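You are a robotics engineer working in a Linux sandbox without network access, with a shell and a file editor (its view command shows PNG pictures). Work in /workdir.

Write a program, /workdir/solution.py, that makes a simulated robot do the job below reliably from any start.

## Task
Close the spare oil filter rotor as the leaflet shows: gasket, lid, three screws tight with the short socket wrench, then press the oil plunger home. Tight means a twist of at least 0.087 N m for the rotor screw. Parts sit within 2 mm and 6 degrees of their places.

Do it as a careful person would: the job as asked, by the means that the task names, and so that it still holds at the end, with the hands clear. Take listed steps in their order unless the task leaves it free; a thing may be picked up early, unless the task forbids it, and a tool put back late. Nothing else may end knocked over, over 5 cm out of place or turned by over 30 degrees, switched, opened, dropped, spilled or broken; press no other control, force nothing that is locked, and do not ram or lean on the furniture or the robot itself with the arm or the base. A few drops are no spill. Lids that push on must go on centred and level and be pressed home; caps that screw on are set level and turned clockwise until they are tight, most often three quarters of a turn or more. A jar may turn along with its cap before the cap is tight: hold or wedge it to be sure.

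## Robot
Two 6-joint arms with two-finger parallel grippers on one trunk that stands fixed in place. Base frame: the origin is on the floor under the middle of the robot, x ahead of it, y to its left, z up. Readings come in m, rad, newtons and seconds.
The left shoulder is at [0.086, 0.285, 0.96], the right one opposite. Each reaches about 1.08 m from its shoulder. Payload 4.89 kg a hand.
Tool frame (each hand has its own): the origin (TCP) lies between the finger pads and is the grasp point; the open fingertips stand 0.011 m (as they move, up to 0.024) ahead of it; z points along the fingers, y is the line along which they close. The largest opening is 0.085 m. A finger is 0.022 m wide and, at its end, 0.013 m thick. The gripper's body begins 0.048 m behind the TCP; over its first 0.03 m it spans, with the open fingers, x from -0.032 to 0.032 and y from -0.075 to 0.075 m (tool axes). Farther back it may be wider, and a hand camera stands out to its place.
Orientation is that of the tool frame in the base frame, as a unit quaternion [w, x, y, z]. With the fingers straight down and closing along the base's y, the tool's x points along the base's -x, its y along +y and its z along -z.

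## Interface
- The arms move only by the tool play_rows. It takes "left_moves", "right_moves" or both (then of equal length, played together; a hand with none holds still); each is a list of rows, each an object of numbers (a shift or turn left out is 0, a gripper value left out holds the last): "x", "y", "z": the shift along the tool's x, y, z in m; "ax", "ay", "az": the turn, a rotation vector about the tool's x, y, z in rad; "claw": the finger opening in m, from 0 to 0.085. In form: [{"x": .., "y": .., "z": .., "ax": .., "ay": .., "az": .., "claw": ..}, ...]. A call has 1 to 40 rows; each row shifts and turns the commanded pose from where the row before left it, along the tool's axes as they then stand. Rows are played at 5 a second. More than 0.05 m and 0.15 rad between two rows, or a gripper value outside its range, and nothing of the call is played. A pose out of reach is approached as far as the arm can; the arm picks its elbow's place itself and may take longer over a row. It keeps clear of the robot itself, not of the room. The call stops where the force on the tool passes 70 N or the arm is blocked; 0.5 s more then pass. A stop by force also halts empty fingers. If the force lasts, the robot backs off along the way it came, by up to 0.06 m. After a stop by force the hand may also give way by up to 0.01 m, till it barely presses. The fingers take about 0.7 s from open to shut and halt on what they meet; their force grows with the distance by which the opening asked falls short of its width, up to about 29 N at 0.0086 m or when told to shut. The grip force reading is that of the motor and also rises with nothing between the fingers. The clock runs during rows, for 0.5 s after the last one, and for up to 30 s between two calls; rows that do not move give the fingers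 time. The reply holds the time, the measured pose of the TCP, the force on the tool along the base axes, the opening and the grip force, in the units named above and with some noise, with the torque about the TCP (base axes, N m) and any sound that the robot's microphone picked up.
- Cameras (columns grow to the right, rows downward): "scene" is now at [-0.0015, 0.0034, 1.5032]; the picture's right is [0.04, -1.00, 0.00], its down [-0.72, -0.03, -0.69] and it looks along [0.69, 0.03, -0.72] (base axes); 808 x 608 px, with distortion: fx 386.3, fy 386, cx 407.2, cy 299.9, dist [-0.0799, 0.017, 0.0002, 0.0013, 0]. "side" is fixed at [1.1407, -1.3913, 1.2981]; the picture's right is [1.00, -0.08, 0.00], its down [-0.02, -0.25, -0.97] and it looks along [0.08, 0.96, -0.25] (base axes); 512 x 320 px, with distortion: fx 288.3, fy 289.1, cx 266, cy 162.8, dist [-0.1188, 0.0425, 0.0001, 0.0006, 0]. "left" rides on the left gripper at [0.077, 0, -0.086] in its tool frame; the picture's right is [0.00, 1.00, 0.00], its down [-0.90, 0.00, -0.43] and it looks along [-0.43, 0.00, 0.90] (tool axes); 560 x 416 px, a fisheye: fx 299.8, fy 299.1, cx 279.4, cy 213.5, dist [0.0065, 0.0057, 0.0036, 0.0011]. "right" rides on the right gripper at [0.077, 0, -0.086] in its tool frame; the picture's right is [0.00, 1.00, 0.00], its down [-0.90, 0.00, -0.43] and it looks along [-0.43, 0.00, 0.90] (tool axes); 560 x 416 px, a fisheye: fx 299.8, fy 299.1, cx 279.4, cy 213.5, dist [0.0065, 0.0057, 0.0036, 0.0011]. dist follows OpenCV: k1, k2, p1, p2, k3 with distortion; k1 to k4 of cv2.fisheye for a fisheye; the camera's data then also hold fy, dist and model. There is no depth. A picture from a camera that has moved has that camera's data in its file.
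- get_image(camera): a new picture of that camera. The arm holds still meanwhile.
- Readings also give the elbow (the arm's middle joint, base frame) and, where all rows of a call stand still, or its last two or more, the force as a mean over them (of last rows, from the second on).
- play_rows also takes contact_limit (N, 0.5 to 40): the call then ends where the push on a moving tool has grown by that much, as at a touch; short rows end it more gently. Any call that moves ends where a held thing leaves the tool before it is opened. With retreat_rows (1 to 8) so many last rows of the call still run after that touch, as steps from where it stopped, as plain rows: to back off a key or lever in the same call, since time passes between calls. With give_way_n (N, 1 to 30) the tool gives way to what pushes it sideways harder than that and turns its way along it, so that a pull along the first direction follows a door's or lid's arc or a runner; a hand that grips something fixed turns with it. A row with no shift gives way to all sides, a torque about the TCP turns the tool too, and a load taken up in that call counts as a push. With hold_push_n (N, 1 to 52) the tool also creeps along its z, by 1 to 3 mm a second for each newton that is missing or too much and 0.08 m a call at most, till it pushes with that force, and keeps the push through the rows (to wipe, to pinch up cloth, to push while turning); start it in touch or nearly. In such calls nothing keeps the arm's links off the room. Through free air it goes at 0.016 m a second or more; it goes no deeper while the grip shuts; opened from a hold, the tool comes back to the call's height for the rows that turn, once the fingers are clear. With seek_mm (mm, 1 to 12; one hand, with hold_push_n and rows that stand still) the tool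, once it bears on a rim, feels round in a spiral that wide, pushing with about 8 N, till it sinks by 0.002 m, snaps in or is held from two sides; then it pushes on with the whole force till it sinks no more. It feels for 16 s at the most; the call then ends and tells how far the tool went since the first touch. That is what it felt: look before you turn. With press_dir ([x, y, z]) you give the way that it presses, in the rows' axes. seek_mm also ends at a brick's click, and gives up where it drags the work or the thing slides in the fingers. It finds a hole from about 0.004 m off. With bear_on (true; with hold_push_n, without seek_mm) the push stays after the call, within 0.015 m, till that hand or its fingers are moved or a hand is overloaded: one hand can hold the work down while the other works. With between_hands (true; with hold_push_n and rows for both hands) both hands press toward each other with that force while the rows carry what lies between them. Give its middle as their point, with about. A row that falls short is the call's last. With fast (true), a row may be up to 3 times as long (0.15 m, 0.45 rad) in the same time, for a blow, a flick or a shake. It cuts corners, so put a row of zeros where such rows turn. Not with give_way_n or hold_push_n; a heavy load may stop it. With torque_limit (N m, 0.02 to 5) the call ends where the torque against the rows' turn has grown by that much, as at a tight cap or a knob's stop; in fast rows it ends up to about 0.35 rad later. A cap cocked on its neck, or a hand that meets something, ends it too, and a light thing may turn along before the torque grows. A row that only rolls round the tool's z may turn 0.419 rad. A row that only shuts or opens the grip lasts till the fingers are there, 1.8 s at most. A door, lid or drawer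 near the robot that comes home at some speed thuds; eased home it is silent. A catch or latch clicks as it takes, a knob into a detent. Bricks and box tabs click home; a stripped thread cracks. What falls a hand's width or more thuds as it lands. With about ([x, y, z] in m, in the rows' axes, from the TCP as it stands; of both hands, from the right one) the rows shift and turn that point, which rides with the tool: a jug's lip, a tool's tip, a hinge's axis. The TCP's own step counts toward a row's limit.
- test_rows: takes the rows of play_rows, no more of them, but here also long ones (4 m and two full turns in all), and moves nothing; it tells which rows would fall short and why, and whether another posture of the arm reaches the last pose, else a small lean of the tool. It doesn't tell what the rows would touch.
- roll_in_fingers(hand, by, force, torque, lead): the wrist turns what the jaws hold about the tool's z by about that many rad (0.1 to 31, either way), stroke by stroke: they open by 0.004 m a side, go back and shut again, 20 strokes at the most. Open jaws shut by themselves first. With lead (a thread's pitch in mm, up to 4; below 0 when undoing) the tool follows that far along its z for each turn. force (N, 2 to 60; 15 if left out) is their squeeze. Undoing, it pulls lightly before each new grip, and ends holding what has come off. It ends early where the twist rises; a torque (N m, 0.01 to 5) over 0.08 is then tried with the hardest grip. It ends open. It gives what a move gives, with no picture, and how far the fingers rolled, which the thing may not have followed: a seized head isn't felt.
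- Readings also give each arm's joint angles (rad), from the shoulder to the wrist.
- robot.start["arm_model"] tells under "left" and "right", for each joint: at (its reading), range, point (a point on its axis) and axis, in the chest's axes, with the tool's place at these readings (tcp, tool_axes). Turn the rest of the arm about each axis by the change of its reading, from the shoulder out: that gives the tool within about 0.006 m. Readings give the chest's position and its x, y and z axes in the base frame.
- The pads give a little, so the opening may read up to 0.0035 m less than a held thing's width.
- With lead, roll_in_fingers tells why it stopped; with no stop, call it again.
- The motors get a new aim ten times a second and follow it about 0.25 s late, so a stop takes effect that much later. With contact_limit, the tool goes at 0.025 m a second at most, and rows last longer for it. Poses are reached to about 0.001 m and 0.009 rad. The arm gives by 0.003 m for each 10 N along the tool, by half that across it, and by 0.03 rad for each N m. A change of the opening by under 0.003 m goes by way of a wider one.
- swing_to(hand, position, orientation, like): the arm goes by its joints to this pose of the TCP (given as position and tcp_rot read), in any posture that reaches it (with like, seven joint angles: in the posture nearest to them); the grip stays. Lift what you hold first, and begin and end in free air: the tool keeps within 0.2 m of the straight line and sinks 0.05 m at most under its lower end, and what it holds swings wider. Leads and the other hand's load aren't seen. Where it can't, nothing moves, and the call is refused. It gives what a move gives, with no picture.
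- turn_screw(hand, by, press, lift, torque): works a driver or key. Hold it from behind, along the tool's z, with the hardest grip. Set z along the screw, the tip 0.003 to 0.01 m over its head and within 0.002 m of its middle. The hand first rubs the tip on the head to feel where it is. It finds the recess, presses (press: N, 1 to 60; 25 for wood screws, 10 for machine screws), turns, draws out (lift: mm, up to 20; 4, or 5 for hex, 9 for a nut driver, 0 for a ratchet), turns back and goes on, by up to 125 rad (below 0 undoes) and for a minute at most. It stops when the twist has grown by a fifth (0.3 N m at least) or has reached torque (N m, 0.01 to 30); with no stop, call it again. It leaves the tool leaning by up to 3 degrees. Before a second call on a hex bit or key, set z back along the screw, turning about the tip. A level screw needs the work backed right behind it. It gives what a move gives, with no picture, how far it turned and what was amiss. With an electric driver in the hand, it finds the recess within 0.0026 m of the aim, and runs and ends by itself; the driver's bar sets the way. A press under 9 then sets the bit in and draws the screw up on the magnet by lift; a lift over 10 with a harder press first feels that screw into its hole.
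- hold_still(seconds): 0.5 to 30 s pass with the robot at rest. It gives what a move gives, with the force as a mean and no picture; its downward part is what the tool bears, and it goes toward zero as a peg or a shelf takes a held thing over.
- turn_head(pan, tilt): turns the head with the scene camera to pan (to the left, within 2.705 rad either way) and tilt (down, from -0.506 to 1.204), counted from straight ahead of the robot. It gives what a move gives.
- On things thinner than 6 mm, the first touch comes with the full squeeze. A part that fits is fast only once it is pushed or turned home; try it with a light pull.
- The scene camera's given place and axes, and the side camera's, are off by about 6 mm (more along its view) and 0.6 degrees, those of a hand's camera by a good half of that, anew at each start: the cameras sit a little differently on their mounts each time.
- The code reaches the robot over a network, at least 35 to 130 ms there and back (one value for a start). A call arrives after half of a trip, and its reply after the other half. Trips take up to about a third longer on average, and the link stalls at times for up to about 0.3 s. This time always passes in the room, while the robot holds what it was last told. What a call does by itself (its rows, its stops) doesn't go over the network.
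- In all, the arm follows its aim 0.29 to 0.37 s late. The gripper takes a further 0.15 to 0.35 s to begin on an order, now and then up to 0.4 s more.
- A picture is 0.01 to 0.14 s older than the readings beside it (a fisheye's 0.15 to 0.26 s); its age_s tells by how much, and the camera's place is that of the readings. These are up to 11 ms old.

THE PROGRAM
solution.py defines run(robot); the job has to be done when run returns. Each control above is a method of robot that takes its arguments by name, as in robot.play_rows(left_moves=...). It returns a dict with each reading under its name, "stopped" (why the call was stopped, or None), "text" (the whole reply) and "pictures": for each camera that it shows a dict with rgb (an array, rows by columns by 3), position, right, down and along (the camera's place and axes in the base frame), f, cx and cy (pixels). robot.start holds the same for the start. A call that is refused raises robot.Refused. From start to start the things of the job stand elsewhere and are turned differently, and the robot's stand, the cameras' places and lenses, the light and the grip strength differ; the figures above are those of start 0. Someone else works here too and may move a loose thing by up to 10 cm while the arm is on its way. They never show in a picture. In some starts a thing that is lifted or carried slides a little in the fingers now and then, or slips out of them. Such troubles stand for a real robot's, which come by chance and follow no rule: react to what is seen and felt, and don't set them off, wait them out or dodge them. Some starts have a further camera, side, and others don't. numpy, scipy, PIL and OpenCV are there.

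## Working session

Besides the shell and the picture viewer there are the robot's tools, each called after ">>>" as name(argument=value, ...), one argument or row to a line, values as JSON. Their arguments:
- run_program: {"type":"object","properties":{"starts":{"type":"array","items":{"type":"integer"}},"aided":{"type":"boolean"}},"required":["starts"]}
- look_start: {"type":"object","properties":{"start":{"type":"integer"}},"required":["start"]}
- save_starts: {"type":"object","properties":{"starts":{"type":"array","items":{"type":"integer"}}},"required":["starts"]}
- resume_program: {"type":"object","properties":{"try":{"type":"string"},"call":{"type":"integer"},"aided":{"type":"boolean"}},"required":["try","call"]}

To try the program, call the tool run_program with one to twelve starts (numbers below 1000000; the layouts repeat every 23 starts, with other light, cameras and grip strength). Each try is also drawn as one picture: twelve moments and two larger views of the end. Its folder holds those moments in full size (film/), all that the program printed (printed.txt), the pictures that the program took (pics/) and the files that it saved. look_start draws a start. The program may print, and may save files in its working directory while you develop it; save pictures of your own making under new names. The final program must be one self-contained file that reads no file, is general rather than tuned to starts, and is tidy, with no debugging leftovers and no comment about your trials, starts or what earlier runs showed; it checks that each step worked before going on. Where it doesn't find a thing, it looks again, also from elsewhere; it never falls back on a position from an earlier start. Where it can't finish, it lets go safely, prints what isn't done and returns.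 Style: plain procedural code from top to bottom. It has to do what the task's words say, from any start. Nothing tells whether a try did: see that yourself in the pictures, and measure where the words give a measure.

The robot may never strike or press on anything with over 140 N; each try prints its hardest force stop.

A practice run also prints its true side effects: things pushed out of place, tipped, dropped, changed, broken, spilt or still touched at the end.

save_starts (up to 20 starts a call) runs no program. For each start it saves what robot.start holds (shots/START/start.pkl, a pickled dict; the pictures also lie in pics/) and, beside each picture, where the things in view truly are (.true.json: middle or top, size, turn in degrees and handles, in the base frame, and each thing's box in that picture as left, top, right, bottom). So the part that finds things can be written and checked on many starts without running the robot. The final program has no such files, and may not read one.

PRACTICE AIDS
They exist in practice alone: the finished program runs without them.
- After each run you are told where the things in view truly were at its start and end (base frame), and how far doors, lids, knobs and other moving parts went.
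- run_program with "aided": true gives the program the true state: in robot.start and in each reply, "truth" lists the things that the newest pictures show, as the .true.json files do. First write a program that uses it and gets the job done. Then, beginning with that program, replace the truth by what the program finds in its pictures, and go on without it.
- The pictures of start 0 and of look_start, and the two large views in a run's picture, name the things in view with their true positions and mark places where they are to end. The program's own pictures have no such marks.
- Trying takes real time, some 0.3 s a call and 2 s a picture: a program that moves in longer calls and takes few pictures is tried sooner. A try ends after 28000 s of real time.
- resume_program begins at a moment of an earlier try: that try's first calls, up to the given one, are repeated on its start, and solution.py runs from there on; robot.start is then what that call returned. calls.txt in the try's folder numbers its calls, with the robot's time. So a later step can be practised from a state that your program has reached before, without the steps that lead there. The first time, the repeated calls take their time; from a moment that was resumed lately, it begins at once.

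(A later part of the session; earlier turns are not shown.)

```bash
cd /workdir; cat src/e_plan.py src/h_run.py src/g_wrench.py
```

```text
# ---------------------------------------------------------------- planning a grip

# A seat is a pose that a part may be given. A hold is the tool's place and axes in the axes of a part.
# A grip is a hold with the fingers' opening before and after they shut, what speaks against it, and
# its use: to "fit" the part as it is held, to "pass on" to the other hand, or to "set aside".

# Grips on the head of an upright part: the two openings, the fingertips' height over the part's foot,
# how far a ledge under the fingertips reaches, and the pitches and shifts on the pad that may be used.
HEAD_GRIPS = {
    "lid": (0.036, 0.0204, 0.0128, 0.011, (0.0, 0.25, -0.25), (0.0,)),
    "screw": (0.02, 0.008, 0.0107, 0.0035, (0.0, 0.25, -0.25, 0.5, -0.5), (0.0, 0.005, -0.005)),
    "plunger": (0.026, 0.0146, 0.014, 0.005, (0.0, 0.25, -0.25, 0.5, -0.5), (0.0, 0.004, -0.004)),
    "wrench": (0.03, 0.0088, 0.057, 0.0, (0.0,), (0.0,)),
}
# Grips on the stem of a fallen part: the two openings, the place of the pads' edge along its axis,
# and how far the ledge next to that edge reaches.
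STEM_GRIPS = {
    "lid": (0.054, 0.0394, 0.004, 0.0),
    "screw": (0.016, 0.005, 0.0073, 0.0046),
    "plunger": (0.02, 0.009, 0.0088, 0.0058),
    "wrench": (0.028, 0.0136, 0.026, 0.0),
}


def tool_at(origin, axes, grip):
    return origin + axes @ grip["hold"][0], axes @ grip["hold"][1]


def hold_of(origin, axes, position, frame):
    return (position - origin) @ axes, axes.T @ frame


def lever_of(grip):
    """The part's origin in tool axes."""
    return -grip["hold"][0] @ grip["hold"][1]


def standoff(grip):
    """How far back from a hold the fingertips are well clear of the part."""
    position, frame = grip["hold"]
    return 0.043 - ((rims(grip["kind"]) - position) @ frame[:, 2]).min()


def lowest_tip(position, axes, width):
    """Height of the fingertips' lowest corner."""
    return position[2] + fingertips(width) * axes[2, 2] - np.abs(axes[2, :2]) @ [0.011, width / 2 + 0.013]


def head_grip(kind, yaw, pitch=0.0, shift=0.0):
    wide, width, height, ledge, _, _ = HEAD_GRIPS[kind]
    frame = attitude(yaw, pitch)
    position = UP * (height + ledge * abs(np.tan(pitch))) - frame @ [shift, 0.0, fingertips(width)]
    holes_hidden = abs(wrap(yaw, THIRDS[1])) if kind == "lid" else 0.0
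    return dict(kind=kind, use="fit", hold=(position, frame), wide=wide, width=width, rest=np.eye(3),
                cost=0.012 * abs(pitch) + 0.4 * abs(shift) + 0.004 * holes_hidden)


def head_grips(part):
    """Grips on an upright part, with the fingertips no lower than the bench."""
    kind = part["kind"]
    yaws = np.arange(0, 2 * np.pi, np.pi if kind == "wrench" else np.pi / 12)
    for yaw, pitch, shift in itertools.product(yaws, *HEAD_GRIPS[kind][4:]):
        grip = head_grip(kind, yaw, pitch, shift)
        lift = max(TABLE - lowest_tip(*tool_at(part["origin"], part["axes"], grip), grip["width"]), 0.0)
        yield dict(grip, hold=(grip["hold"][0] + lift * UP, grip["hold"][1]), cost=grip["cost"] + 2 * lift)


def gasket_grips(part):
    """Grips across the whole gasket or only across its band, with the fingertips under both edges."""
    origin, axes = part["origin"], part["axes"]
    spans = (-0.037, 0.085, 1), (0.0175, 0.03, 1), (0.0175, 0.03, -1)
    depths = (0.001, 0.0034, 0.007) if "gasket" in state["last seen"] else (0.0034,)
    for spoke, (inner, wide, side), rolled, depth in itertools.product(
            heading(np.arange(24) * np.pi / 12) @ axes.T, spans, (0, 1), depths):
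        frame = attitude(bearing(side * spoke) - np.pi / 2, 0.0, rolled * side * np.arcsin(spoke[2]))
        edges = np.outer((inner, 0.037), spoke) @ frame
        width = np.ptp(edges[:, 1])
        position = origin + frame @ [0.0, edges[:, 1].mean(), edges[:, 2].max() + depth - fingertips(width)]
        lift = max(TABLE - 0.0005 - lowest_tip(position, frame, width), 0.0)
        steep = frame[:, 2] @ axes[:, 2] > -0.92
        if lift < depth + (0.0003 if inner < 0 else -0.001) and abs(spoke[2]) < 0.3:
            yield dict(kind="gasket", use="set aside" if steep else "fit", rest=axes if steep else np.eye(3),
                       hold=hold_of(origin, axes, position + lift * UP, frame), width=width,
                       wide=min(wide, 0.08) if lift else wide, scraping=lift > 0,
                       cost=0.006 * (inner > 0) + 0.3 * np.ptp(edges[:, 2]) + lift - depth)


def stem_grips(part):
    """Grips on a lying or upturned part that leave its head free for the other hand."""
    kind, origin, axes = part["kind"], part["origin"], part["axes"]
    wide, width, edge, ledge = STEM_GRIPS[kind]
    rise = axes[2, 2]
    if rise < -0.7:
        holds = [((edge - fingertips(width)) * UP, turn(UP * yaw)) for yaw in np.arange(12) * np.pi / 6]
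    else:
        way = unit(at_height(axes[:, 2], 0.0))
        corner = origin + edge * axes[:, 2] - ledge * abs(rise) * way
        corner[2] = max(corner[2] - 0.004, surface(part)[:, 2].min() + 0.001)
        position = corner - 0.011 * way + fingertips(width) * UP
        holds = [hold_of(origin, axes, position, attitude(bearing(side * way)))
                 for side in ((1, -1) if rise < 0.2 else (1,))]
    for hold in holds:
        yield dict(kind=kind, use="pass on", hold=hold, wide=wide, width=width, rest=axes, cost=0.0)


def pinches(part):
    """Grips on a small part from any side, only good for carrying it to where there is more room."""
    kind, origin, axes = part["kind"], part["origin"], part["axes"]
    points, head = surface(part), origin + 0.7 * length(kind) * axes[:, 2]
    pitches, shifts = (0.0, 0.2, -0.2, 0.45, -0.45, 0.6, -0.75), (0.0, 0.006, -0.006, 0.009, -0.009)
    for yaw, pitch, shift in itertools.product(np.arange(24) * np.pi / 12, pitches, shifts):
        frame = attitude(yaw, pitch)
        across = (points - head) @ frame[:, 1]
        position = head + frame @ [shift, (across.min() + across.max()) / 2, 0.0]
        position += frame[:, 2] * (points[:, 2].min() + 0.001 - lowest_tip(position, frame, 0.0)) / frame[2, 2]
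        depth = (position - head) @ frame[:, 2] + fingertips(0.0)
        askew = abs(np.sin(2 * np.arccos(np.clip(axes[:, 2] @ frame[:, 1], -1, 1))))
        if depth > 0.0:
            yield dict(kind=kind, use="set aside", hold=hold_of(origin, axes, position, frame),
                       wide=np.ptp(across) + 0.008, width=0.006, rest=axes,
                       cost=0.011 + 0.003 * (askew + pitch ** 2) + 0.3 * abs(shift) + 2 * max(0.003 - depth, 0.0))


def shaft_grips(part):
    """Grips along the shaft of the lying wrench, only good for carrying it to where there is more room."""
    origin, axes = part["origin"], part["axes"]
    for along, side in itertools.product(np.arange(0.045, 0.1, 0.01), (1, -1)):
        position = origin + along * axes[:, 2] + (fingertips(0.008) - 0.005) * UP
        hold = hold_of(origin, axes, position, attitude(bearing(side * axes[:, 2])))
        yield dict(kind="wrench", use="set aside", hold=hold, wide=0.018, width=0.008, rest=axes,
                   cost=0.011 + 0.05 * abs(along - 0.075))


def grips_for(part):
    if part["kind"] == "gasket":
        yield from gasket_grips(part)
    elif "stray" not in part:
        yield from stem_grips(part) if fallen(part) else head_grips(part)
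    if part["kind"] in SMALL:
        yield from pinches(part)
    if part["kind"] == "wrench" and fallen(part):
        yield from shaft_grips(part)


def obstacles(place, without):
    """Points on all that stands near this place, save one part."""
    heights, distance = state["heights"], gap(BENCH, place)
    tops = BENCH + UP * heights[..., None]
    wide = (BENCH + UP * ndimage.maximum_filter(heights, 3)[..., None])[::3, ::3]
    points = [tops[(distance < 0.06) & (heights > TABLE)],
              wide[(np.abs(distance[::3, ::3] - 0.14) < 0.08) & (wide[..., 2] > TABLE)]]
    beside = ndimage.minimum_filter(heights, 3)
    beside[(gap(BENCH, state["rotor"][0]) < 0.04) & (beside < DRUM_FOOT)] = DRUM_FOOT
    for z in np.arange(TABLE + 0.006, 0.84, 0.006):
        points.append(BENCH[(distance < 0.06) & (heights > z) & (beside < z)] + UP * z)
    points += [surface(part) for part in state["parts"] if part is not without
               and gap(part["origin"], place) < 0.22]
    return np.vstack(points + [place - UP])


def clearance(points, position, axes, grip):
    """How near the hand comes to any of the points on its way along the fingers to this pose."""
    local = np.float32((points - position) @ axes)
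    local[:, 1] = np.abs(local[:, 1])
    boxes = np.float32(np.vstack([hand_boxes(grip["wide"]), hand_boxes(grip["width"])[:1]]))
    boxes[:, 0, 2] = -1.0
    outside = np.maximum(boxes[:, None, 0] - local, local - boxes[:, None, 1])
    return float((np.linalg.norm(np.maximum(outside, 0), axis=-1) + np.minimum(outside.max(-1), 0)).min())


def passes(position, axes, grip):
    """Whether a hand and its load have room at this pose."""
    points = obstacles(position, None)
    load = position + (rims(grip["kind"]) - grip["hold"][0]) @ grip["hold"][1] @ axes.T
    below = gap(points, load.mean(0)) < gap(load, load.mean(0)).max() + 0.02
    return clearance(points, position, axes, grip) > 0.014 and (points[below, 2] < load[:, 2].min() - 0.016).all()


def carrying_height(hand, goal):
    """The lowest safe height for the held part's way, so that it would not fall far."""
    for height in np.arange(0.84, CLEAR, 0.012):
        way = poses_between(hand, raised(hand, *pose(hand), height), raised(hand, *goal, height), 12)
        if all(passes(position, axes, state["held"][hand]) for position, axes in way):
            return height
    return CLEAR


def wrist_turn(hand, position, axes):
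    return abs(split(hand, position, axes)[0] - arm_heading(hand, position))


def best_seat(hand, part, grip, seats):
    """A seat that this hand reaches with room to spare; the groups of seats are tried in order."""
    for group in seats:
        points, options = obstacles(group[0][0], part), []
        for seat in group:
            tool = tool_at(*seat, grip)
            room = clearance(points, *tool, grip)
            if room > 0.0:
                options.append((min(room, 0.012) - 0.0005 * wrist_turn(hand, *tool), seat, tool))
        for _, seat, (position, axes) in sorted(options, key=lambda option: -option[0]):
            if reachable(hand, position + 0.02 * UP, axes):
                return seat
    return None


def serves(hand, part, grip, seats):
    """Whether a part that is taken with this grip can go on to one of the seats."""
    if not seats or grip["use"] == "set aside":
        return True
    if grip["use"] == "pass on":
        hand, grip = OTHER[hand], head_grip(part["kind"], 0.0)
    return best_seat(hand, part, grip, seats) is not None


def plan_grip(part, seats):
    """The hand and the grip that leave the most room and let the part reach a seat, with their merit."""
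    points, options = obstacles(middle(part), part), []
    for grip in grips_for(part):
        position, axes = tool_at(part["origin"], part["axes"], grip)
        room = clearance(points, position, axes, grip)
        failures = sum(abs(axes[:, 1] @ closing) > 0.92 for closing in misses_at(part))
        for hand in HANDS:
            stretch = gap(position, state["arms"][hand]["point"][0])
            if room > -0.002 and axes[2, 2] < -0.7 and stretch < 1.1:
                awkward = 0.0004 * wrist_turn(hand, position, axes) + 0.003 * stretch
                options.append((min(3 * room, room, 0.012) - grip["cost"] - 0.006 * failures - awkward, hand, grip))
    for merit, hand, grip in sorted(options, key=lambda option: -option[0]):
        if reachable(hand, *tool_at(part["origin"], part["axes"], grip)) and serves(hand, part, grip, seats):
            note("plan", part["kind"], hand, grip["use"], "room", round(1e3 * clearance(points, *tool_at(part["origin"], part["axes"], grip), grip), 1), "tool", *tool_at(part["origin"], part["axes"], grip)[1].T[[0, 2]].round(2), quiet=True)  #D
            return merit, hand, grip
    return -np.inf, None, None


def seats_at(origin, axes, count):
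    """The same seat, turned about the upright in this many ways."""
    return [(origin, turn(UP * 2 * np.pi * k / count) @ axes) for k in range(count)]


def seats_on_rotor(place, z, count):
    return seats_at(at_height(place, z), state["rotor"][1], count)


# ---------------------------------------------------------------- the job

STEPS = (
    (study_bench, "finding the rotor and its parts"),
    (fit_gasket, "laying the gasket"),
    (fit_lid, "fitting the lid"),
    (fit_screws, "setting the screws in"),
    (tighten_screws, "tightening the screws"),
    (put_wrench_back, "putting the wrench back"),
    (fit_plunger, "pressing the plunger home"),
)
MOST_MISSES = 24  # after so many grips that found nothing, a part counts as lost


def recover():
    """Takes stock after a snag: a part that has left the fingers will be looked for again."""
    order("hold_still", seconds=1.0)
    for hand in HANDS:
        if hand in state["held"] and not holding(hand):
            let_go(hand)
        if hand not in state["held"]:
            play(hand, [{"claw": min(opening(hand) + 0.006, 0.085)}])
        withdraw(hand)


def attempt(step, count):
    """Runs a step, and again after each snag; returns whether it worked."""
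    for index in range(count):
        try:
            state["again"] = index > 0
            if state["again"]:
                recover()
            dump(step.__name__)  #D
            step()
            note("done", step.__name__)  #D
            return True
        except (Snag, state["robot"].Refused) as snag:
            print("Snag:", snag)
            note("SNAG", step.__name__, str(snag)[:90])  #D
            if len(state["misses"]) > MOST_MISSES:
                break
    return False


def clear_away():
    """Sets down on the bench whatever is still held, and takes both hands away."""
    for hand in list(state["held"]):
        set_aside(hand)
    for hand in HANDS:
        withdraw(hand)
    move_both({hand: parked(hand) for hand in HANDS})


def run(robot):
    state.update(robot=robot, now=dict(robot.start), arms=robot.start["arm_model"], held={}, misses=[],
                 mount={hand: np.zeros(6) for hand in HANDS})
    state["last seen"] = {}
    for index, (step, _) in enumerate(STEPS):
        if not attempt(step, 16):
            print("Not done:", ", ".join(words for _, words in STEPS[index:]))
            break
    else:
        print("The rotor is closed.")
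    attempt(clear_away, 3)


# ---------------------------------------------------------------- the wrench

STROKE = np.radians(300)  # five flats of the screw's head
TIGHT = 0.15  # N m; well above the 0.087 asked for, as the reading is noisy


def twist(hand):
    """The torque with which the screw resists a clockwise turn."""
    return float(state["now"][hand + "_wrist_torque"] @ pose_in(hand)[1][:, 2])


def steady_twist(hand):
    readings = []
    for _ in range(4):
        order("hold_still", seconds=0.5)
        readings.append(twist(hand))
    return np.mean(readings)


def spin(hand, angle, **limits):
    """Turns the held wrench clockwise about its own axis while pressing it on the screw."""
    (origin, axes), grip = pose_in(hand), state["held"][hand]
    turns = np.linspace(0.0, -angle, int(abs(angle) / 0.145) + 2)
    rows = rows_through([tool_at(origin, axes @ turn(UP * each), grip) for each in turns])
    return play(hand, rows + [{}], hold_push_n=6, **limits)


def stance(hand, top):
    """The wrench's axes at the start of a stroke; it leans only if the arm would not reach."""
    grip = state["held"][hand]
    upright = turn(UP * (arm_heading(hand, top) + STROKE / 2 - bearing(-grip["hold"][1][:, 0])))
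    inward = unit(at_height(state["arms"][hand]["point"][0] - top, 0.0))
    for lean in np.arange(0.0, 0.16, 0.008):
        axes = turn(lean * np.cross(UP, inward)) @ upright
        if all(reachable(hand, *tool_at(top + 0.009 * UP, axes @ turn(-UP * STROKE * share), grip))
               for share in (0.0, 0.5, 1.0)):
            return axes
    raise Snag("a screw is out of the wrench's reach")


def wind_back(hand, axes):
    """Lifts the socket off the screw and rolls the wrist back to the start of a stroke."""
    position, frame = pose(hand)
    angle = split(hand, position, axes @ state["held"][hand]["hold"][1])[0] - split(hand, position, frame)[0]
    count = int(abs(angle) / 0.41) + 1
    play(hand, [{"z": -0.006}] * 2 + [{}] + [{"az": float(-angle / count)}] * count)


def draw_tight(hand):
    """Turns on in small steps, as far as the wrist allows; returns whether the screw is tight."""
    tight = False
    for _ in range(10):
        if tight or split(hand, *pose(hand))[0] - arm_heading(hand, pose(hand)[0]) < -2.75:
            break
        spin(hand, 0.14)
        first = twist(hand)  #D
        tight = twist(hand) > TIGHT - 0.02 and steady_twist(hand) > TIGHT
        note("torque", round(first, 2), round(twist(hand), 2), state["now"][hand + "_joint angles"][6], tight, quiet=True)  #D
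    for _ in range(4):
        spin(hand, -0.07)
        if twist(hand) < 0.06:
            break
    return tight


def run_down(hand, screw):
    """Turns one screw stroke by stroke; returns whether it got tight."""
    top = screw["origin"] + 0.0157 * UP
    axes = stance(hand, top)
    travel(hand, *drawn_in(hand, *tool_at(top + 0.02 * UP, axes, state["held"][hand])))
    tight = False
    for _ in range(10):
        aim(hand, top + 0.008 * axes[:, 2], axes)
        play(hand, [{}] * 5, hold_push_n=6)
        height = pose_in(hand)[0][2] - top[2]
        if not -0.011 < height < 0.003:
            note("wrench height", (pose_in(hand)[0] - top) * 1e3)  #D
            break
        tight = spin(hand, STROKE, torque_limit=0.15) and draw_tight(hand)
        note("stroke", round(height * 1e3, 1), (pose_in(hand)[0] - top) * 1e3, np.array(state["now"][hand + "_wrist_torque"]), tight, quiet=True)  #D
        if tight:
            break
        wind_back(hand, axes)
    back_off(hand, 0.015)
    return tight


def tighten_screws():
    if state["again"] and any(grip["use"] == "fit" for grip in state["held"].values()):
        put_wrench_back()  # for a fresh, straight grip
    hand = pick_up("wrench", [])
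    inspect(hand)
    for screw in fitted("screw"):
        for _ in range(5):
            screw["tight"] = screw.get("tight") or run_down(hand, screw)
            if screw["tight"]:
                break
            inspect(hand)
        else:
            raise Snag("a screw did not get tight")


def in_block(wrench):
    origin, axes = state["block"]
    askew = wrap(bearing(wrench["axes"][:, 0]) - bearing(axes[:, 0]), np.pi)
    return not fallen(wrench) and np.linalg.norm(wrench["origin"] - origin) < 0.012 and abs(askew) < 0.35


def put_wrench_back():
    if not state["held"] and in_block(loose("wrench")[0]):
        return
    hand = pick_up("wrench", [])
    origin, axes = state["block"]
    views = views_around(origin)
    mouth, _, fit = match(views, LOOKS["block"], [(at_height(origin, BLOCK_TOP), axes)], 0.008, 0.0003)
    note("mouth", (mouth - origin) * 1e3, fit)  #D
    seats = seats_at(at_height(mouth if fit > 0.3 else origin, BLOCK_FLOOR), axes, 2)
    seat = insert(hand, [seats[:1], seats[1:]])
    wrench = release(hand, seat)
    hub, _, fit = match(wrench["views"], LOOKS["wrench hub"], [seat], 0.008, 0.0003)
    note("hub", (hub - seat[0]) * 1e3, fit)  #D
    if fit < 0.28:
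        raise Snag("the wrench was not seen standing in its block")
    state["parts"].append(wrench)
```

```bash
cd /workdir; cat src/f_steps.py
```

```text
# ---------------------------------------------------------------- holding a part

def forget(part):
    state["parts"] = [other for other in state["parts"] if other is not part]
    state["last seen"][part["kind"]] = middle(part)


def loose(kind):
    """The known parts of a kind that are not fitted yet; looks for one if there is none."""
    parts = [part for part in state["parts"] if part["kind"] == kind and not part.get("fitted")]
    return [part for part in parts if "stray" in part] or parts or [search(kind, state["last seen"].get(kind))]


def pose_in(hand):
    """The pose of the part that a hand holds."""
    (position, frame), grip = pose(hand), state["held"][hand]
    return position + frame @ lever_of(grip), frame @ grip["hold"][1].T


def note_pose(hand, origin, axes):
    state["held"][hand]["hold"] = hold_of(origin, axes, *pose(hand))


def holding(hand):
    return hand in state["held"] and opening(hand) > state["held"][hand]["width"] - 0.003


def check_hold(hand):
    if not holding(hand):
        raise Snag(f"the {state['held'][hand]['kind']} has left the fingers")


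def give_up_grip(hand, why):
    """Ends a try in which the grip proved of no use; the next try will take the part anew."""
    state["held"][hand]["use"] = "set aside"
    raise Snag(f"the {state['held'][hand]['kind']} {why}")


def shut_on(hand, part, grip):
    settle(hand, *tool_at(part["origin"], part["axes"], grip), tolerance=(0.0006, 0.0008, 0.0003))
    if grip.get("scraping"):  # a flat gasket is only caught by a light squeeze with the fingertips on the bench
        play(hand, [{}] * 6, hold_push_n=3)
        play(hand, [{"claw": grip["width"] - 0.0035}] + [{}] * 6, hold_push_n=3)
    else:
        play(hand, [{"claw": grip["width"] - 0.005 if part["kind"] == "gasket" else 0.0}])
    note("shut", part["kind"], round(opening(hand) * 1e3, 1), (pose(hand)[0] - tool_at(part["origin"], part["axes"], grip)[0]) @ pose(hand)[1] * 1e3)  #D
    part["felt"] = opening(hand)


def onto_flats(hand, screw, grip):
    """A screw pivots in a grip across the corners of its head, so this takes it by the flats instead."""
    points, options = obstacles(middle(screw), None), []
    for twelfth in turn(np.outer([1, -1], UP * np.pi / 6)):
        turned = dict(grip, hold=(twelfth @ grip["hold"][0], twelfth @ grip["hold"][1]), wide=0.015)
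        tool = tool_at(screw["origin"], screw["axes"], turned)
        options.append((clearance(points, *tool, turned) if reachable(hand, *tool) else -1.0, turned))
    room, turned = max(options, key=lambda option: option[0])
    if room < -0.001:
        return grip
    play(hand, [{"claw": turned["wide"]}])
    shut_on(hand, screw, turned)
    return dict(turned, wide=grip["wide"])


def grasp(hand, part, grip):
    """Closes in on a part along the fingers and shuts them; returns whether they hold it."""
    position, axes = tool_at(part["origin"], part["axes"], grip)
    move(hand, position - (standoff(grip) - 0.006) * axes[:, 2], axes)
    if feel(hand, position - 0.001 * axes[:, 2] - pose(hand)[0], 0.002, 4.0):
        note("blocked", part["kind"], (pose(hand)[0] - position) * 1e3)  #D
        return False
    shut_on(hand, part, grip)
    if (part["kind"], grip["use"]) == ("screw", "fit") and 0.0086 < opening(hand) < 0.0098:
        grip = onto_flats(hand, part, grip)
    if not -0.003 < opening(hand) - grip["width"] < (0.02 if grip["use"] == "set aside" else 0.0018):
        play(hand, [{"claw": grip["wide"]}])
        return False
    position, axes = tool_at(part["origin"], part["axes"], grip)
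    shift = (pose(hand)[0] - position) @ axes * [1, 0, 1]
    state["held"][hand] = dict(grip, hold=(grip["hold"][0] + grip["hold"][1] @ shift, grip["hold"][1]))
    return True


def let_go(hand):
    """Opens the fingers; returns the part, which is taken to stay where it is."""
    origin, axes = pose_in(hand)
    grip = state["held"].pop(hand)
    state["last seen"][grip["kind"]] = origin
    play(hand, [{"claw": grip["wide"]}])
    return dict(kind=grip["kind"], origin=origin, axes=axes)


def inspect(hand):
    """The other hand's camera measures how a part really sits in the fingers."""
    observer, kind = OTHER[hand], state["held"][hand]["kind"]
    frame, plane = tilted(hand, 0.0), tilted(observer, SIDE[observer] * np.pi / 2)
    spot, half = at_height(free_spot(HANDS), 0.92), length(kind) / 2
    position = spot - frame @ (lever_of(state["held"][hand]) + half * state["held"][hand]["hold"][1][2])
    aside = position - (0.07 + 2 * half) * frame[:, 2]
    travel(hand, aside, DOWN)  # tilted only from here, the part's weight never pulls it sideways off the pads
    move_both({hand: (aside, frame), observer: (spot - plane @ [0.055, 0.0, 0.05 + half], plane)}, claw=0.0)
    backdrop = look(observer)
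    move(hand, position, frame)
    view = silhouette(look(observer), backdrop)
    blank_out(view, hand)
    origin, axes = pose_in(hand)
    pivot = pose(hand)[0] + 0.016 * frame[:, 2]
    for slack, span, grain in ((0.6, 0.01 + half / 4, 0.0006), (0.09, 0.003, 0.0003), (0.018, 0.001, 0.0002)):
        turns = turn(np.linspace(-slack, slack, 25)[:, None] * frame[:, 1])
        poses = [(pivot + each @ (origin - pivot), each @ axes) for each in turns]
        origin, axes, fit = match([view], [(LIGHT, SOLIDS[kind])], poses, span, grain, plane)
    note("inspect", kind, (origin - pose_in(hand)[0]) @ pose(hand)[1] * 1e3, np.degrees(rotation_vector(axes @ pose_in(hand)[1].T) @ pose(hand)[1])[1], round(fit, 2))  #D
    check(dict(kind=kind, origin=origin, axes=axes), "inspected")  #D
    clear = fit > (0.2 if kind == "wrench" else 0.15)
    if clear:
        note_pose(hand, origin, axes)
    back_off(observer, 0.08)
    move(hand, position, DOWN)
    check_hold(hand)
    across, _, ahead = lever_of(state["held"][hand])
    if (kind, state["held"][hand]["use"]) == ("wrench", "fit") and (not clear or abs(across) > 0.02 or ahead > 0.1):
        give_up_grip(hand, "has slid too far in the fingers")


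def offer(hand):
    """Turns the head of the held part toward the other hand."""
    headward = state["held"][hand]["hold"][1][2]
    if headward[2] > 0.7:
        frame = turn(0.6 * SIDE[hand] * UP) @ tilted(hand, SIDE[hand] * np.pi / 2, np.pi / 2)
        move(hand, at_height(pose(hand)[0], 1.0), frame)
    else:
        frames = [tilted(hand, yaw) for yaw in (np.pi / 2, -np.pi / 2)]
        move(hand, pose(hand)[0], max(frames, key=lambda frame: frame[2] @ headward))


def hand_over(giver):
    """Stands up a part that is held by its stem: the other hand takes it by its head."""
    taker, kind = OTHER[giver], state["held"][giver]["kind"]
    inspect(giver)
    offer(giver)
    origin, axes = pose_in(giver)
    grips = [head_grip(kind, yaw) for yaw in np.arange(0, 2 * np.pi, np.pi if kind == "wrench" else np.pi / 6)]
    away = pose(giver)[1][:, 2] + [-0.2, 0.0, 0.2]
    grip = max(grips, key=lambda grip: axes @ grip["hold"][1][:, 0] @ away)
    move(taker, *tool_at(origin + (standoff(grip) + 0.04) * axes[:, 2], axes, grip), claw=grip["wide"])
    if not grasp(taker, dict(kind=kind, origin=origin, axes=axes), grip):
        back_off(taker, standoff(grip) + 0.04)
        give_up_grip(giver, "was not passed on")
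    let_go(giver)
    back_off(giver, 0.08)
    note("handed over", opening(taker))  #D
    inspect(taker)
    return taker


# ---------------------------------------------------------------- setting down

HOLE_DEPTHS = {"lid": 0.004, "screw": 0.0047, "plunger": 0.01, "wrench": BLOCK_TOP - BLOCK_FLOOR}


def measure_disc_in(hand):
    """Measures how the gasket or the lid is shifted and turned in the fingers."""
    kind, (origin, axes) = state["held"][hand]["kind"], pose_in(hand)
    found, turned, fit = fit_disc([look(hand)], kind, origin, 0.008, axes, 0.3)
    note("in hand", kind, (found - origin) @ pose(hand)[1] * 1e3, np.degrees(rotation_vector(turned @ axes.T)[2]), round(fit, 3))  #D
    check(dict(kind=kind, origin=found, axes=turned), "in hand")  #D
    if fit > LEAST_FIT[kind]:
        note_pose(hand, found, turned)


def carry(hand, seats, height):
    """Brings the held part to this height over the best of the seats; returns that seat."""
    grip = state["held"][hand]
    seat = best_seat(hand, None, grip, seats)
    if seat is None:
        give_up_grip(hand, "cannot be brought to its place")
    goal = tool_at(seat[0] + height * UP, seat[1], grip)
    note("carry", grip["kind"], carrying_height(hand, goal), quiet=True)  #D
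    travel(hand, *goal, height=carrying_height(hand, goal))
    check_hold(hand)
    if grip["kind"] in DISCS and grip["use"] == "fit":
        measure_disc_in(hand)
    return seat


def aim(hand, origin, axes):
    """Brings the held part exactly to this pose."""
    grip = state["held"][hand]
    settle(hand, *tool_at(origin, axes, grip), lever_of(grip), (0.0005, 0.0005, 0.001))


def lower(hand, height, force=2.5):
    """Lowers the held part till it touches or its foot is at this height; returns the foot's height."""
    feel(hand, UP * (height - pose_in(hand)[0][2]), 0.001, force)
    return pose_in(hand)[0][2]


def set_aside(hand, seats=()):
    """Puts the held part on the bare bench, turned so that it can go on to the seats; returns the place."""
    kind, rest, spot = state["held"][hand]["kind"], state["held"][hand]["rest"], free_spot([hand])
    prop = np.eye(3)
    if kind == "wrench" and rest[2, 2] > 0.5:  # held from its top, it is let down from halfway to lying
        rest, prop = tipped(90, 0.0), tipped(-45, 0.0)
    options = []
    for yaw in np.arange(12) * np.pi / 6:
        origin, axes = resting(kind, spot, TABLE, turn(UP * yaw) @ rest)
        part = dict(kind=kind, origin=origin, axes=axes)
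        merit = plan_grip(part, seats)[0] - (height_under(surface(part)) > TABLE).mean()
        options.append((merit, [(origin, axes @ prop)]))
    origin, _ = carry(hand, [group for _, group in sorted(options, key=lambda option: -option[0])], 0.02)
    lower(hand, origin[2] - 0.004)
    let_go(hand)
    withdraw(hand)
    note("set aside", kind, origin)  #D
    return spot


def empty_hands():
    for hand, grip in list(state["held"].items()):
        search(grip["kind"], set_aside(hand))


def ease_in(hand, seat):
    """Lowers the lid by light touches, which do not drag the gasket; returns whether it went in."""
    for offset in np.r_[np.zeros((2, 3)), 0.001 * heading(np.arange(5) * 2.5)]:
        aim(hand, seat[0] + offset + 0.009 * UP, seat[1])
        proud = lower(hand, seat[0][2] - 0.002) - seat[0][2]
        note("touch", "lid", offset[:2] * 1e3, (pose_in(hand)[0] - seat[0]) * 1e3)  #D
        check_hold(hand)
        if proud < 0.002:
            return True
    return False


def feel_in(hand, seat):
    """Seeks the hole in a small spiral; returns whether the held part went in."""
    kind = state["held"][hand]["kind"]
    depth, push = HOLE_DEPTHS[kind], 5 if kind == "screw" else 8
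    aim(hand, seat[0] + (depth + 0.006) * UP, seat[1])
    for _ in range(4 if kind == "wrench" else 2):
        play(hand, [{}] * 3, hold_push_n=push, seek_mm=3, press_dir=(-UP @ pose(hand)[1]).tolist())
        note("seek", kind, (pose_in(hand)[0] - seat[0]) * 1e3, str(state["now"]["stopped"])[-110:-45])  #D
        check_hold(hand)
        if kind == "screw":
            if feel(hand, 0.007 * UP, 0.001, 3.0):  # its thread has caught, so it resists a light pull
                return True
        elif pose_in(hand)[0][2] - seat[0][2] < 0.45 * depth:
            return pose_in(hand)[0][2] - seat[0][2] > -0.01
    return False


def insert(hand, seats):
    """Puts the held part into the hole at one of the seats; returns that seat."""
    kind = state["held"][hand]["kind"]
    for index in range(3):
        if index:
            inspect(hand)
        seat = carry(hand, seats, HOLE_DEPTHS[kind] + 0.018)
        if (ease_in if kind == "lid" else feel_in)(hand, seat):
            return seat
        position, axes = pose(hand)
        move(hand, position + (HOLE_DEPTHS[kind] + 0.015) * UP, axes)
    give_up_grip(hand, "did not go into its hole")


def release(hand, seat):
    """Lets go of a part in its seat; returns the part with a picture of it."""
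    distance = standoff(state["held"][hand])
    part = dict(let_go(hand), origin=seat[0], axes=seat[1])
    back_off(hand, distance + 0.005)
    return dict(part, views=[look(hand)])


def record(part):
    forget(part)
    state["parts"].append(dict(part, fitted=True))
    check(part, "set")  #D


# ---------------------------------------------------------------- picking up

def still_there(part, view):
    """Checks a part's place in a close picture and makes it more exact."""
    kind, origin, axes = part["kind"], part["origin"], part["axes"]
    layers = LOOKS["wrench hub"] if kind == "wrench" and not fallen(part) else look_of(part)
    seen, _, fit = match([view], layers, [(origin, axes)], 0.005, 0.0003)
    note("still_there", kind, (seen - origin)[:2] * 1e3, round(fit, 2), quiet=True)  #D
    if fit < 0.75 * LEAST_FIT[kind] or gap(seen, origin) > 0.0025:
        return False
    spin = 0.005 if kind in DISCS else 0.04 if kind in SMALL and fallen(part) else 0.0
    steps = [(0.0, spin * UP)] if spin else []
    part["origin"], part["axes"], _ = polish([view] + part["views"][:2], layers, origin, axes, steps, 0.0003)
    return True


def take(hand, part, grip):
    """Tries one grip on a part; where that fails, it finds out how the part lies now."""
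    kind, (position, axes) = part["kind"], tool_at(part["origin"], part["axes"], grip)
    travel(hand, position - standoff(grip) * axes[:, 2], axes, claw=grip["wide"])
    seen = still_there(part, look(hand)) or bool(misses_at(part))
    check(part, "before")  #D
    forget(part)
    if seen and grasp(hand, part, grip):
        return
    if kind in SMALL and grip["use"] == "fit" and abs(part.pop("felt", 0.0) - STEM_GRIPS[kind][1]) < 0.001:
        back_off(hand)
        state["parts"].append(dict(part, origin=2 * middle(part) - part["origin"], axes=part["axes"] @ DOWN))
    else:
        state["misses"].append((middle(part), seen * axes[:, 1]))
        search(kind, middle(part))


def pick_up(kind, seats):
    """Takes a part of this kind so that it can go to one of the seats; returns the hand."""
    for _ in range(8):
        for hand, grip in list(state["held"].items()):
            if grip["kind"] == kind and grip["use"] != "set aside":
                return hand if grip["use"] == "fit" else hand_over(hand)
            search(grip["kind"], set_aside(hand, seats if grip["kind"] == kind else ()))
        plans = [(*plan_grip(part, seats), part) for part in loose(kind)]
        _, hand, grip, part = max(plans, key=lambda plan: plan[0])
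        if hand is None:
            forget(part)
            state["misses"].append((middle(part), np.zeros(3)))
            raise Snag(f"the {kind} is out of reach")
        take(hand, part, grip)
    raise Snag(f"the {kind} could not be picked up")


# ---------------------------------------------------------------- gasket and lid

def as_laid(part):
    """The gasket or lid on the rotor as its pictures show it, and the shift and turn that it lacks."""
    kind, (centre, holes) = part["kind"], state["rotor"]
    origin, axes, fit = fit_disc(part["views"], kind, part["origin"], 0.012)
    spin = wrap(bearing(holes[:, 0]) - bearing(axes[:, 0]), THIRDS[1])
    note("laid", kind, (origin - centre)[:2] * 1e3, round(-np.degrees(spin), 2), round(fit, 2))  #D
    check(dict(kind=kind, origin=origin, axes=axes), "laid")  #D
    if fit < LEAST_FIT[kind]:
        raise Snag(f"the {kind} does not lie on the rotor")
    return dict(part, origin=origin, axes=axes), at_height(centre - origin, 0.0), spin


def in_line(shift, spin, slack):
    return gap(shift, 0.0) < slack and abs(spin) < 0.028


def line_up(hand, gasket):
    """Slides the gasket on the rotor under the fingertips till its holes are in line."""
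    for _ in range(5):
        gasket, shift, spin = as_laid(gasket)
        if in_line(shift, spin, 0.0015):
            return record(gasket)
        ahead = arm_heading(hand, gasket["origin"])
        frame = attitude(ahead + wrap(bearing(shift) - ahead, np.pi))
        move(hand, gasket["origin"] + (fingertips(0.044) + 0.0135) * UP, frame, claw=0.044)
        feel(hand, -0.016 * UP, 0.001, 2.5)
        here = pose(hand)[0]
        path = [(here + share * shift, turn(share * spin * UP) @ frame) for share in np.linspace(0, 1, 13)]
        play(hand, [{}] * 3 + rows_through(path) + [{}], hold_push_n=5)
        back_off(hand)
        gasket.update(origin=state["rotor"][0], views=[look(hand)])
    raise Snag("the gasket does not lie in its place")


def on_rotor(part, reach):
    return gap(part["origin"], state["rotor"][0]) < reach and part["origin"][2] > FACE - 0.02


def fit_gasket():
    centre = state["rotor"][0]
    if not state["held"] and on_rotor(loose("gasket")[0], 0.026):
        hand, gasket = nearest_hand(centre), loose("gasket")[0]
        forget(gasket)
        travel(hand, *drawn_in(hand, gasket["origin"] + 0.06 * UP, attitude(0.0)), claw=0.085)
        return line_up(hand, dict(gasket, views=[look(hand)]))
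    hand = pick_up("gasket", [seats_on_rotor(centre, FACE + 0.025, 3)])
    below = lowest_tip(*state["held"][hand]["hold"], state["held"][hand]["width"])
    origin, axes = carry(hand, [seats_on_rotor(centre, FACE + 0.0031 - min(below, -0.0034), 3)], 0.018)
    aim(hand, origin + 0.01 * UP, axes)
    aim(hand, at_height(origin, lower(hand, origin[2])), axes)
    line_up(hand, release(hand, (centre, axes)))


def check_gasket():
    """A snag with the lid may have shifted the gasket, so this uncovers it and lines it up anew."""
    if not state["held"] and on_rotor(loose("lid")[0], 0.07):
        pick_up("lid", [])
    empty_hands()
    for gasket in fitted("gasket"):
        gasket["fitted"] = False
    fit_gasket()


def fit_lid():
    if state["again"]:
        check_gasket()
    seats = [seats_on_rotor(state["rotor"][0], FACE - 0.004, 3)]
    hand = pick_up("lid", seats)
    lid, shift, spin = as_laid(release(hand, insert(hand, seats)))
    if not in_line(shift, spin, 0.0022):
        state["parts"].append(lid)
        raise Snag("the lid's holes are not in line")
    record(lid)


# ---------------------------------------------------------------- screws and plunger

def empty_holes():
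    """The bolt holes without a screw, the farthest first."""
    holes = sorted(holes_of(*state["rotor"]), key=lambda hole: -hole[0])
    return [hole for hole in holes if all(gap(hole, screw["origin"]) > 0.01 for screw in fitted("screw"))]


def screw_stands_in(hole, views):
    origin, _, fit = match(views, LOOKS["screw"], [(hole, np.eye(3))], 0.003, 0.0003)
    bare = match(views, LOOKS["hole"], [(at_height(hole, LID_TOP), np.eye(3))], 0.002, 0.0003)[2]
    note("in hole?", (origin - hole)[:2] * 1e3, round(fit, 2), round(bare, 2))  #D
    return fit > LEAST_FIT["screw"] and bare < 1.8 * fit and gap(origin, hole) < 0.0016


def check_screws():
    """After a snag: a screw may stand in its hole after all, or lie in the way of the next one."""
    centre = state["rotor"][0]
    views = views_around(centre)
    for hole in empty_holes():
        if screw_stands_in(hole, views):
            record(dict(kind="screw", origin=hole, axes=np.eye(3)))
    if sum(part["kind"] == "screw" for part in state["parts"]) < 3:
        state["parts"] += filter(beyond_doubt, find("screw", views, 1, TILTS["screw"], centre))
        check(state["parts"][-1], "noted")  #D


def fit_screws():
    if state["again"] and not state["held"]:
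        check_screws()
    while empty_holes():
        seats = [seats_on_rotor(hole, FACE, 24) for hole in empty_holes()]
        hand = pick_up("screw", seats)
        screw = release(hand, insert(hand, seats))
        if not screw_stands_in(screw["origin"], screw["views"]):
            raise Snag("a screw does not stand in its hole")
        record(screw)
        note("screw done")  #D


def fit_plunger():
    seats = [seats_on_rotor(state["rotor"][0], FACE + 0.01, 24)]
    hand = pick_up("plunger", seats)
    seat = insert(hand, seats)
    note("plunger down", (pose_in(hand)[0] - seat[0]) * 1e3)  #D
    plunger = release(hand, seat)
    state["parts"].append(plunger)
    top = seat[0] + length("plunger") * UP
    move(hand, top + (fingertips(0.0) + 0.015) * UP, attitude(split(hand, *pose(hand))[0]), claw=0.0)
    feel(hand, -0.016 * UP, 0.002, 4.0)
    play(hand, [{}] * 8, hold_push_n=20)
    proud = pose(hand)[0][2] - fingertips(0.0) - top[2]
    note("plunger pressed", proud * 1e3, np.array(state["now"][hand + "_wrist_force"]))  #D
    back_off(hand)
    snapshot(hand, "plunger set")  #D
    if abs(proud) > 0.002:
        plunger["origin"] = seat[0] + max(proud, 0.0) * UP
        raise Snag("the plunger is not home")
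    record(plunger)
```

```bash
cd /workdir; cat src/x_e6.py src/x_debug.py
```

```text
import sys
LIMIT = 1700
BUDGET = dict(gasket=2, lid=2, screw=2, plunger=1, wrench=1)
_move_both = move_both
def move_both(goals, claw=None):
    callers = [f.name for f in traceback.extract_stack()]
    for hand, goal in goals.items():
        grip = state['held'].get(hand)
        if not grip or grip['use'] != 'fit' or not BUDGET[grip['kind']] or 'travel' not in callers or 'set_aside' in callers: continue
        count = row_count(hand, pose(hand), goal)
        if np.linalg.norm(goal[0] - pose(hand)[0]) < 0.015 or RNG.random() > (0.6 if len(goals) == 2 else 0.25): continue
        BUDGET[grip['kind']] -= 1
        rows = rows_through(poses_between(hand, pose(hand), goal, count)) + [{}, {}, {}]
        k = int(RNG.integers(0, count)); rows = rows[:k + 3]; rows[k]['claw'] = min(grip['width'] + 0.011, 0.085)
        try: play(hand, rows)
        except Snag: pass
        play(hand, [{}] * 3); play(hand, [{'claw': 0.0}])
        note('INJECT', grip['kind'], 'at', pose(hand)[0], 'row', k, 'of', count, 'opening', opening(hand))
        if not holding(hand): raise Snag('injected slip')
    _move_both(goals, claw)
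_grips_for = grips_for
def grips_for(part):
    if part['kind'] == 'gasket':
        yield from (g for g in _grips_for(part) if not (MODE['band'] and 'gasket' in state['last seen'] and not misses_at(part)) or g['width'] < 0.03 or part['origin'][2] > 0.7515)
        return
    steep = MODE['steep'] and part['kind'] == 'screw' and fallen(part) and 'stray' not in part and 'set_aside' not in [f.name for f in traceback.extract_stack()]
    for grip in _grips_for(part):
        if not steep or grip['use'] == 'set aside' and tool_at(part['origin'], part['axes'], grip)[1][2, 2] > -0.85: yield grip
_grasp = grasp
def grasp(hand, part, grip):
    if part['kind'] == 'wrench' and MODE['handle']:
        MODE['handle'] = False; BUDGET['wrench'] = 0
        odd = dict(grip, hold=(grip['hold'][0] + [0.033 * RNG.choice([-1, 1]), 0, 0.052], turn([RNG.uniform(-0.3, 0.3), 0, 0]) @ grip['hold'][1]))
        p, R = tool_at(part['origin'], part['axes'], odd); p = part['origin'] + part['axes'] @ [odd['hold'][0][0], 0, 0.121] - 0.012 * R[:, 2]
        odd['hold'] = hold_of(part['origin'], part['axes'], p, R)
        move(hand, p - 0.05 * R[:, 2], R); ok = _grasp(hand, part, odd); note('INJECT handle', ok)
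        if ok:
            move(hand, pose(hand)[0] + 0.07 * UP, pose(hand)[1]); state['held'][hand] = dict(grip)
        return ok
    ok = _grasp(hand, part, grip)
    if ok and part['kind'] == 'gasket' and MODE['flat'] and grip['use'] == 'fit':
        MODE['flat'] = False; note('INJECT flat'); state['held'][hand]['use'] = 'set aside'
    if ok and grip['use'] == 'set aside': MODE['steep'] = False
    return ok
def tighten_screws():
    inspect(pick_up('wrench', []))
STEPS = tuple((tighten_screws, w) if s.__name__ == 'tighten_screws' else (s, w) for s, w in STEPS)
_run2 = run
def run(robot):
    global RNG, MODE
    state['now'] = {}
    RNG = np.random.default_rng(int(robot.start['pictures']['scene']['rgb'].sum()) % 100000)
    MODE = dict(handle=RNG.random() < 0.4, steep=False, band=RNG.random() < 0.35, flat=RNG.random() < 0.3)
    BUDGET.update(gasket=1 if MODE['flat'] else 2, lid=1, screw=int(RNG.integers(1, 3)), plunger=int(RNG.random() < 0.4), wrench=int(RNG.random() < 0.3)); note('MODE', str(MODE), str(BUDGET))
    _run2(robot)


# ---------------------------------------------------------------- development aids
import pickle, time, traceback
np.set_printoptions(precision=4, suppress=True, linewidth=250)
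DBG = dict(calls=0, n=0, t0=time.time(), truth=[], pics=[])
NAMES = {'gasket': 'rotor gasket', 'lid': 'rotor lid', 'screw': 'rotor screw', 'plunger': 'oil plunger', 'wrench': 'short socket wrench'}
def fmt(x):
    if isinstance(x, np.ndarray): return str(np.round(x, 4 if np.abs(x).max(initial=0) < 1.2 and x.shape == (3,) and x[2] > 0.7 and x[0] > 0.5 else 2).tolist()).replace(' ', '')
    return str(round(float(x), 4)) if isinstance(x, (float, np.floating)) else str(x)
def note(*a, quiet=False):
    line = f"[c{DBG['calls']} p{DBG['n']}] " + ' '.join(map(fmt, a))
    open('log.txt', 'a').write(f"{state['now'].get('clock', 0):.0f}s/{time.time() - DBG['t0']:.0f} " + line + '\n')
    if not quiet and VERBOSE: _print(line)
VERBOSE = False
_print = print
def print(*a):
    if a[0] != 'Snag:': _print(*a)
class Quit(Exception): pass
LIMIT = 1600
_order = order
def order(control, **arguments):
    DBG['calls'] += 1
    if state['now'].get('clock', 0) > LIMIT: raise Quit('time')
    reply = _order(control, **arguments)
    if reply.get('stopped'): note('stopped', reply['stopped'][:110], quiet=True)
    if 'sound' in reply['text'] or 'heard' in reply['text']: note('sound', [l for l in reply['text'].split('\n') if 'sound' in l or 'heard' in l], quiet=True)
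    if control == 'get_image':
        h = arguments['camera']; pic = dict(reply['pictures'][h]); pic['png'] = cv2.imencode('.png', pic.pop('rgb'))[1]
        DBG['truth'] = reply.get('truth') or []; DBG['n'] += 1
        held = {k: dict(kind=v['kind'], hold=v['hold']) for k, v in state['held'].items()}
        with open('pics.pkl', 'ab') as f:
            pickle.dump(dict(pic=pic, hand=h, pose=pose(h), opening=opening(h), truth=DBG['truth'], poses={k: pose(k) for k in HANDS}, held=held, call=DBG['calls']), f)
    return reply
def snapshot(hand, tag):
    order('get_image', camera=hand); note('snapshot', tag, quiet=True)
    if hand in state['held']: check(dict(kind=state['held'][hand]['kind'], origin=pose_in(hand)[0], axes=pose_in(hand)[1]), 'held')
def check(part, tag):
    T = [t for t in DBG['truth'] if t['name'] == NAMES[part['kind']]]
    if not T: return note('check', part['kind'], tag, 'no truth', quiet=True)
    c = middle(part); t = min(T, key=lambda t: np.linalg.norm(c - t['centre']))
    note('check', part['kind'], tag, 'truth-est', (t['centre'] - c) * 1e3, 'tilt', t['tilt'], 'yaw', t['yaw'], round(np.degrees(bearing(part['axes'][:, 0])), 1), np.array(t['centre']), quiet=True)
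_look = look
def look(hand):
    view = _look(hand); view['index'] = DBG['n'] - 1 + DBG.get('base', 0); return view
def dump(tag):
    import zlib
    keep = {k: v for k, v in state.items() if k not in ('robot', 'now', 'parts')}
    keep['parts'] = [dict(p, views=[v['index'] for v in p.get('views', [])[:2]]) for p in state.get('parts', [])]
    keep['chest'] = state['now']['chest position']
    open(f"state_{DBG['calls']:04d}_{tag}.z", 'wb').write(zlib.compress(pickle.dumps(keep)))
    if tag == 'fit_gasket': note('rotor', state['rotor'][0], np.degrees(bearing(state['rotor'][1][:, 0])), [(p['kind'][0], round(p['fit'], 2)) for p in state['parts']])
_search = search
def search(kind, near=None):
    try: part = _search(kind, near)
    except Snag:
        note('truth', [(np.array(t['centre']), t['tilt'], t['yaw']) for t in DBG['truth'] if t['name'] == NAMES[kind]]); raise Quit('lost ' + kind)
    check(part, 'found'); return part
_run = run
def run(robot):
    try: _run(robot)
    except Quit as q: note('QUIT', str(q)); print('QUIT', q)
    except Exception: note('CRASH', traceback.format_exc()); print(traceback.format_exc()[-400:])
    note('end'); print(sum('SNAG' in l for l in open('log.txt')), 'snags')
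```

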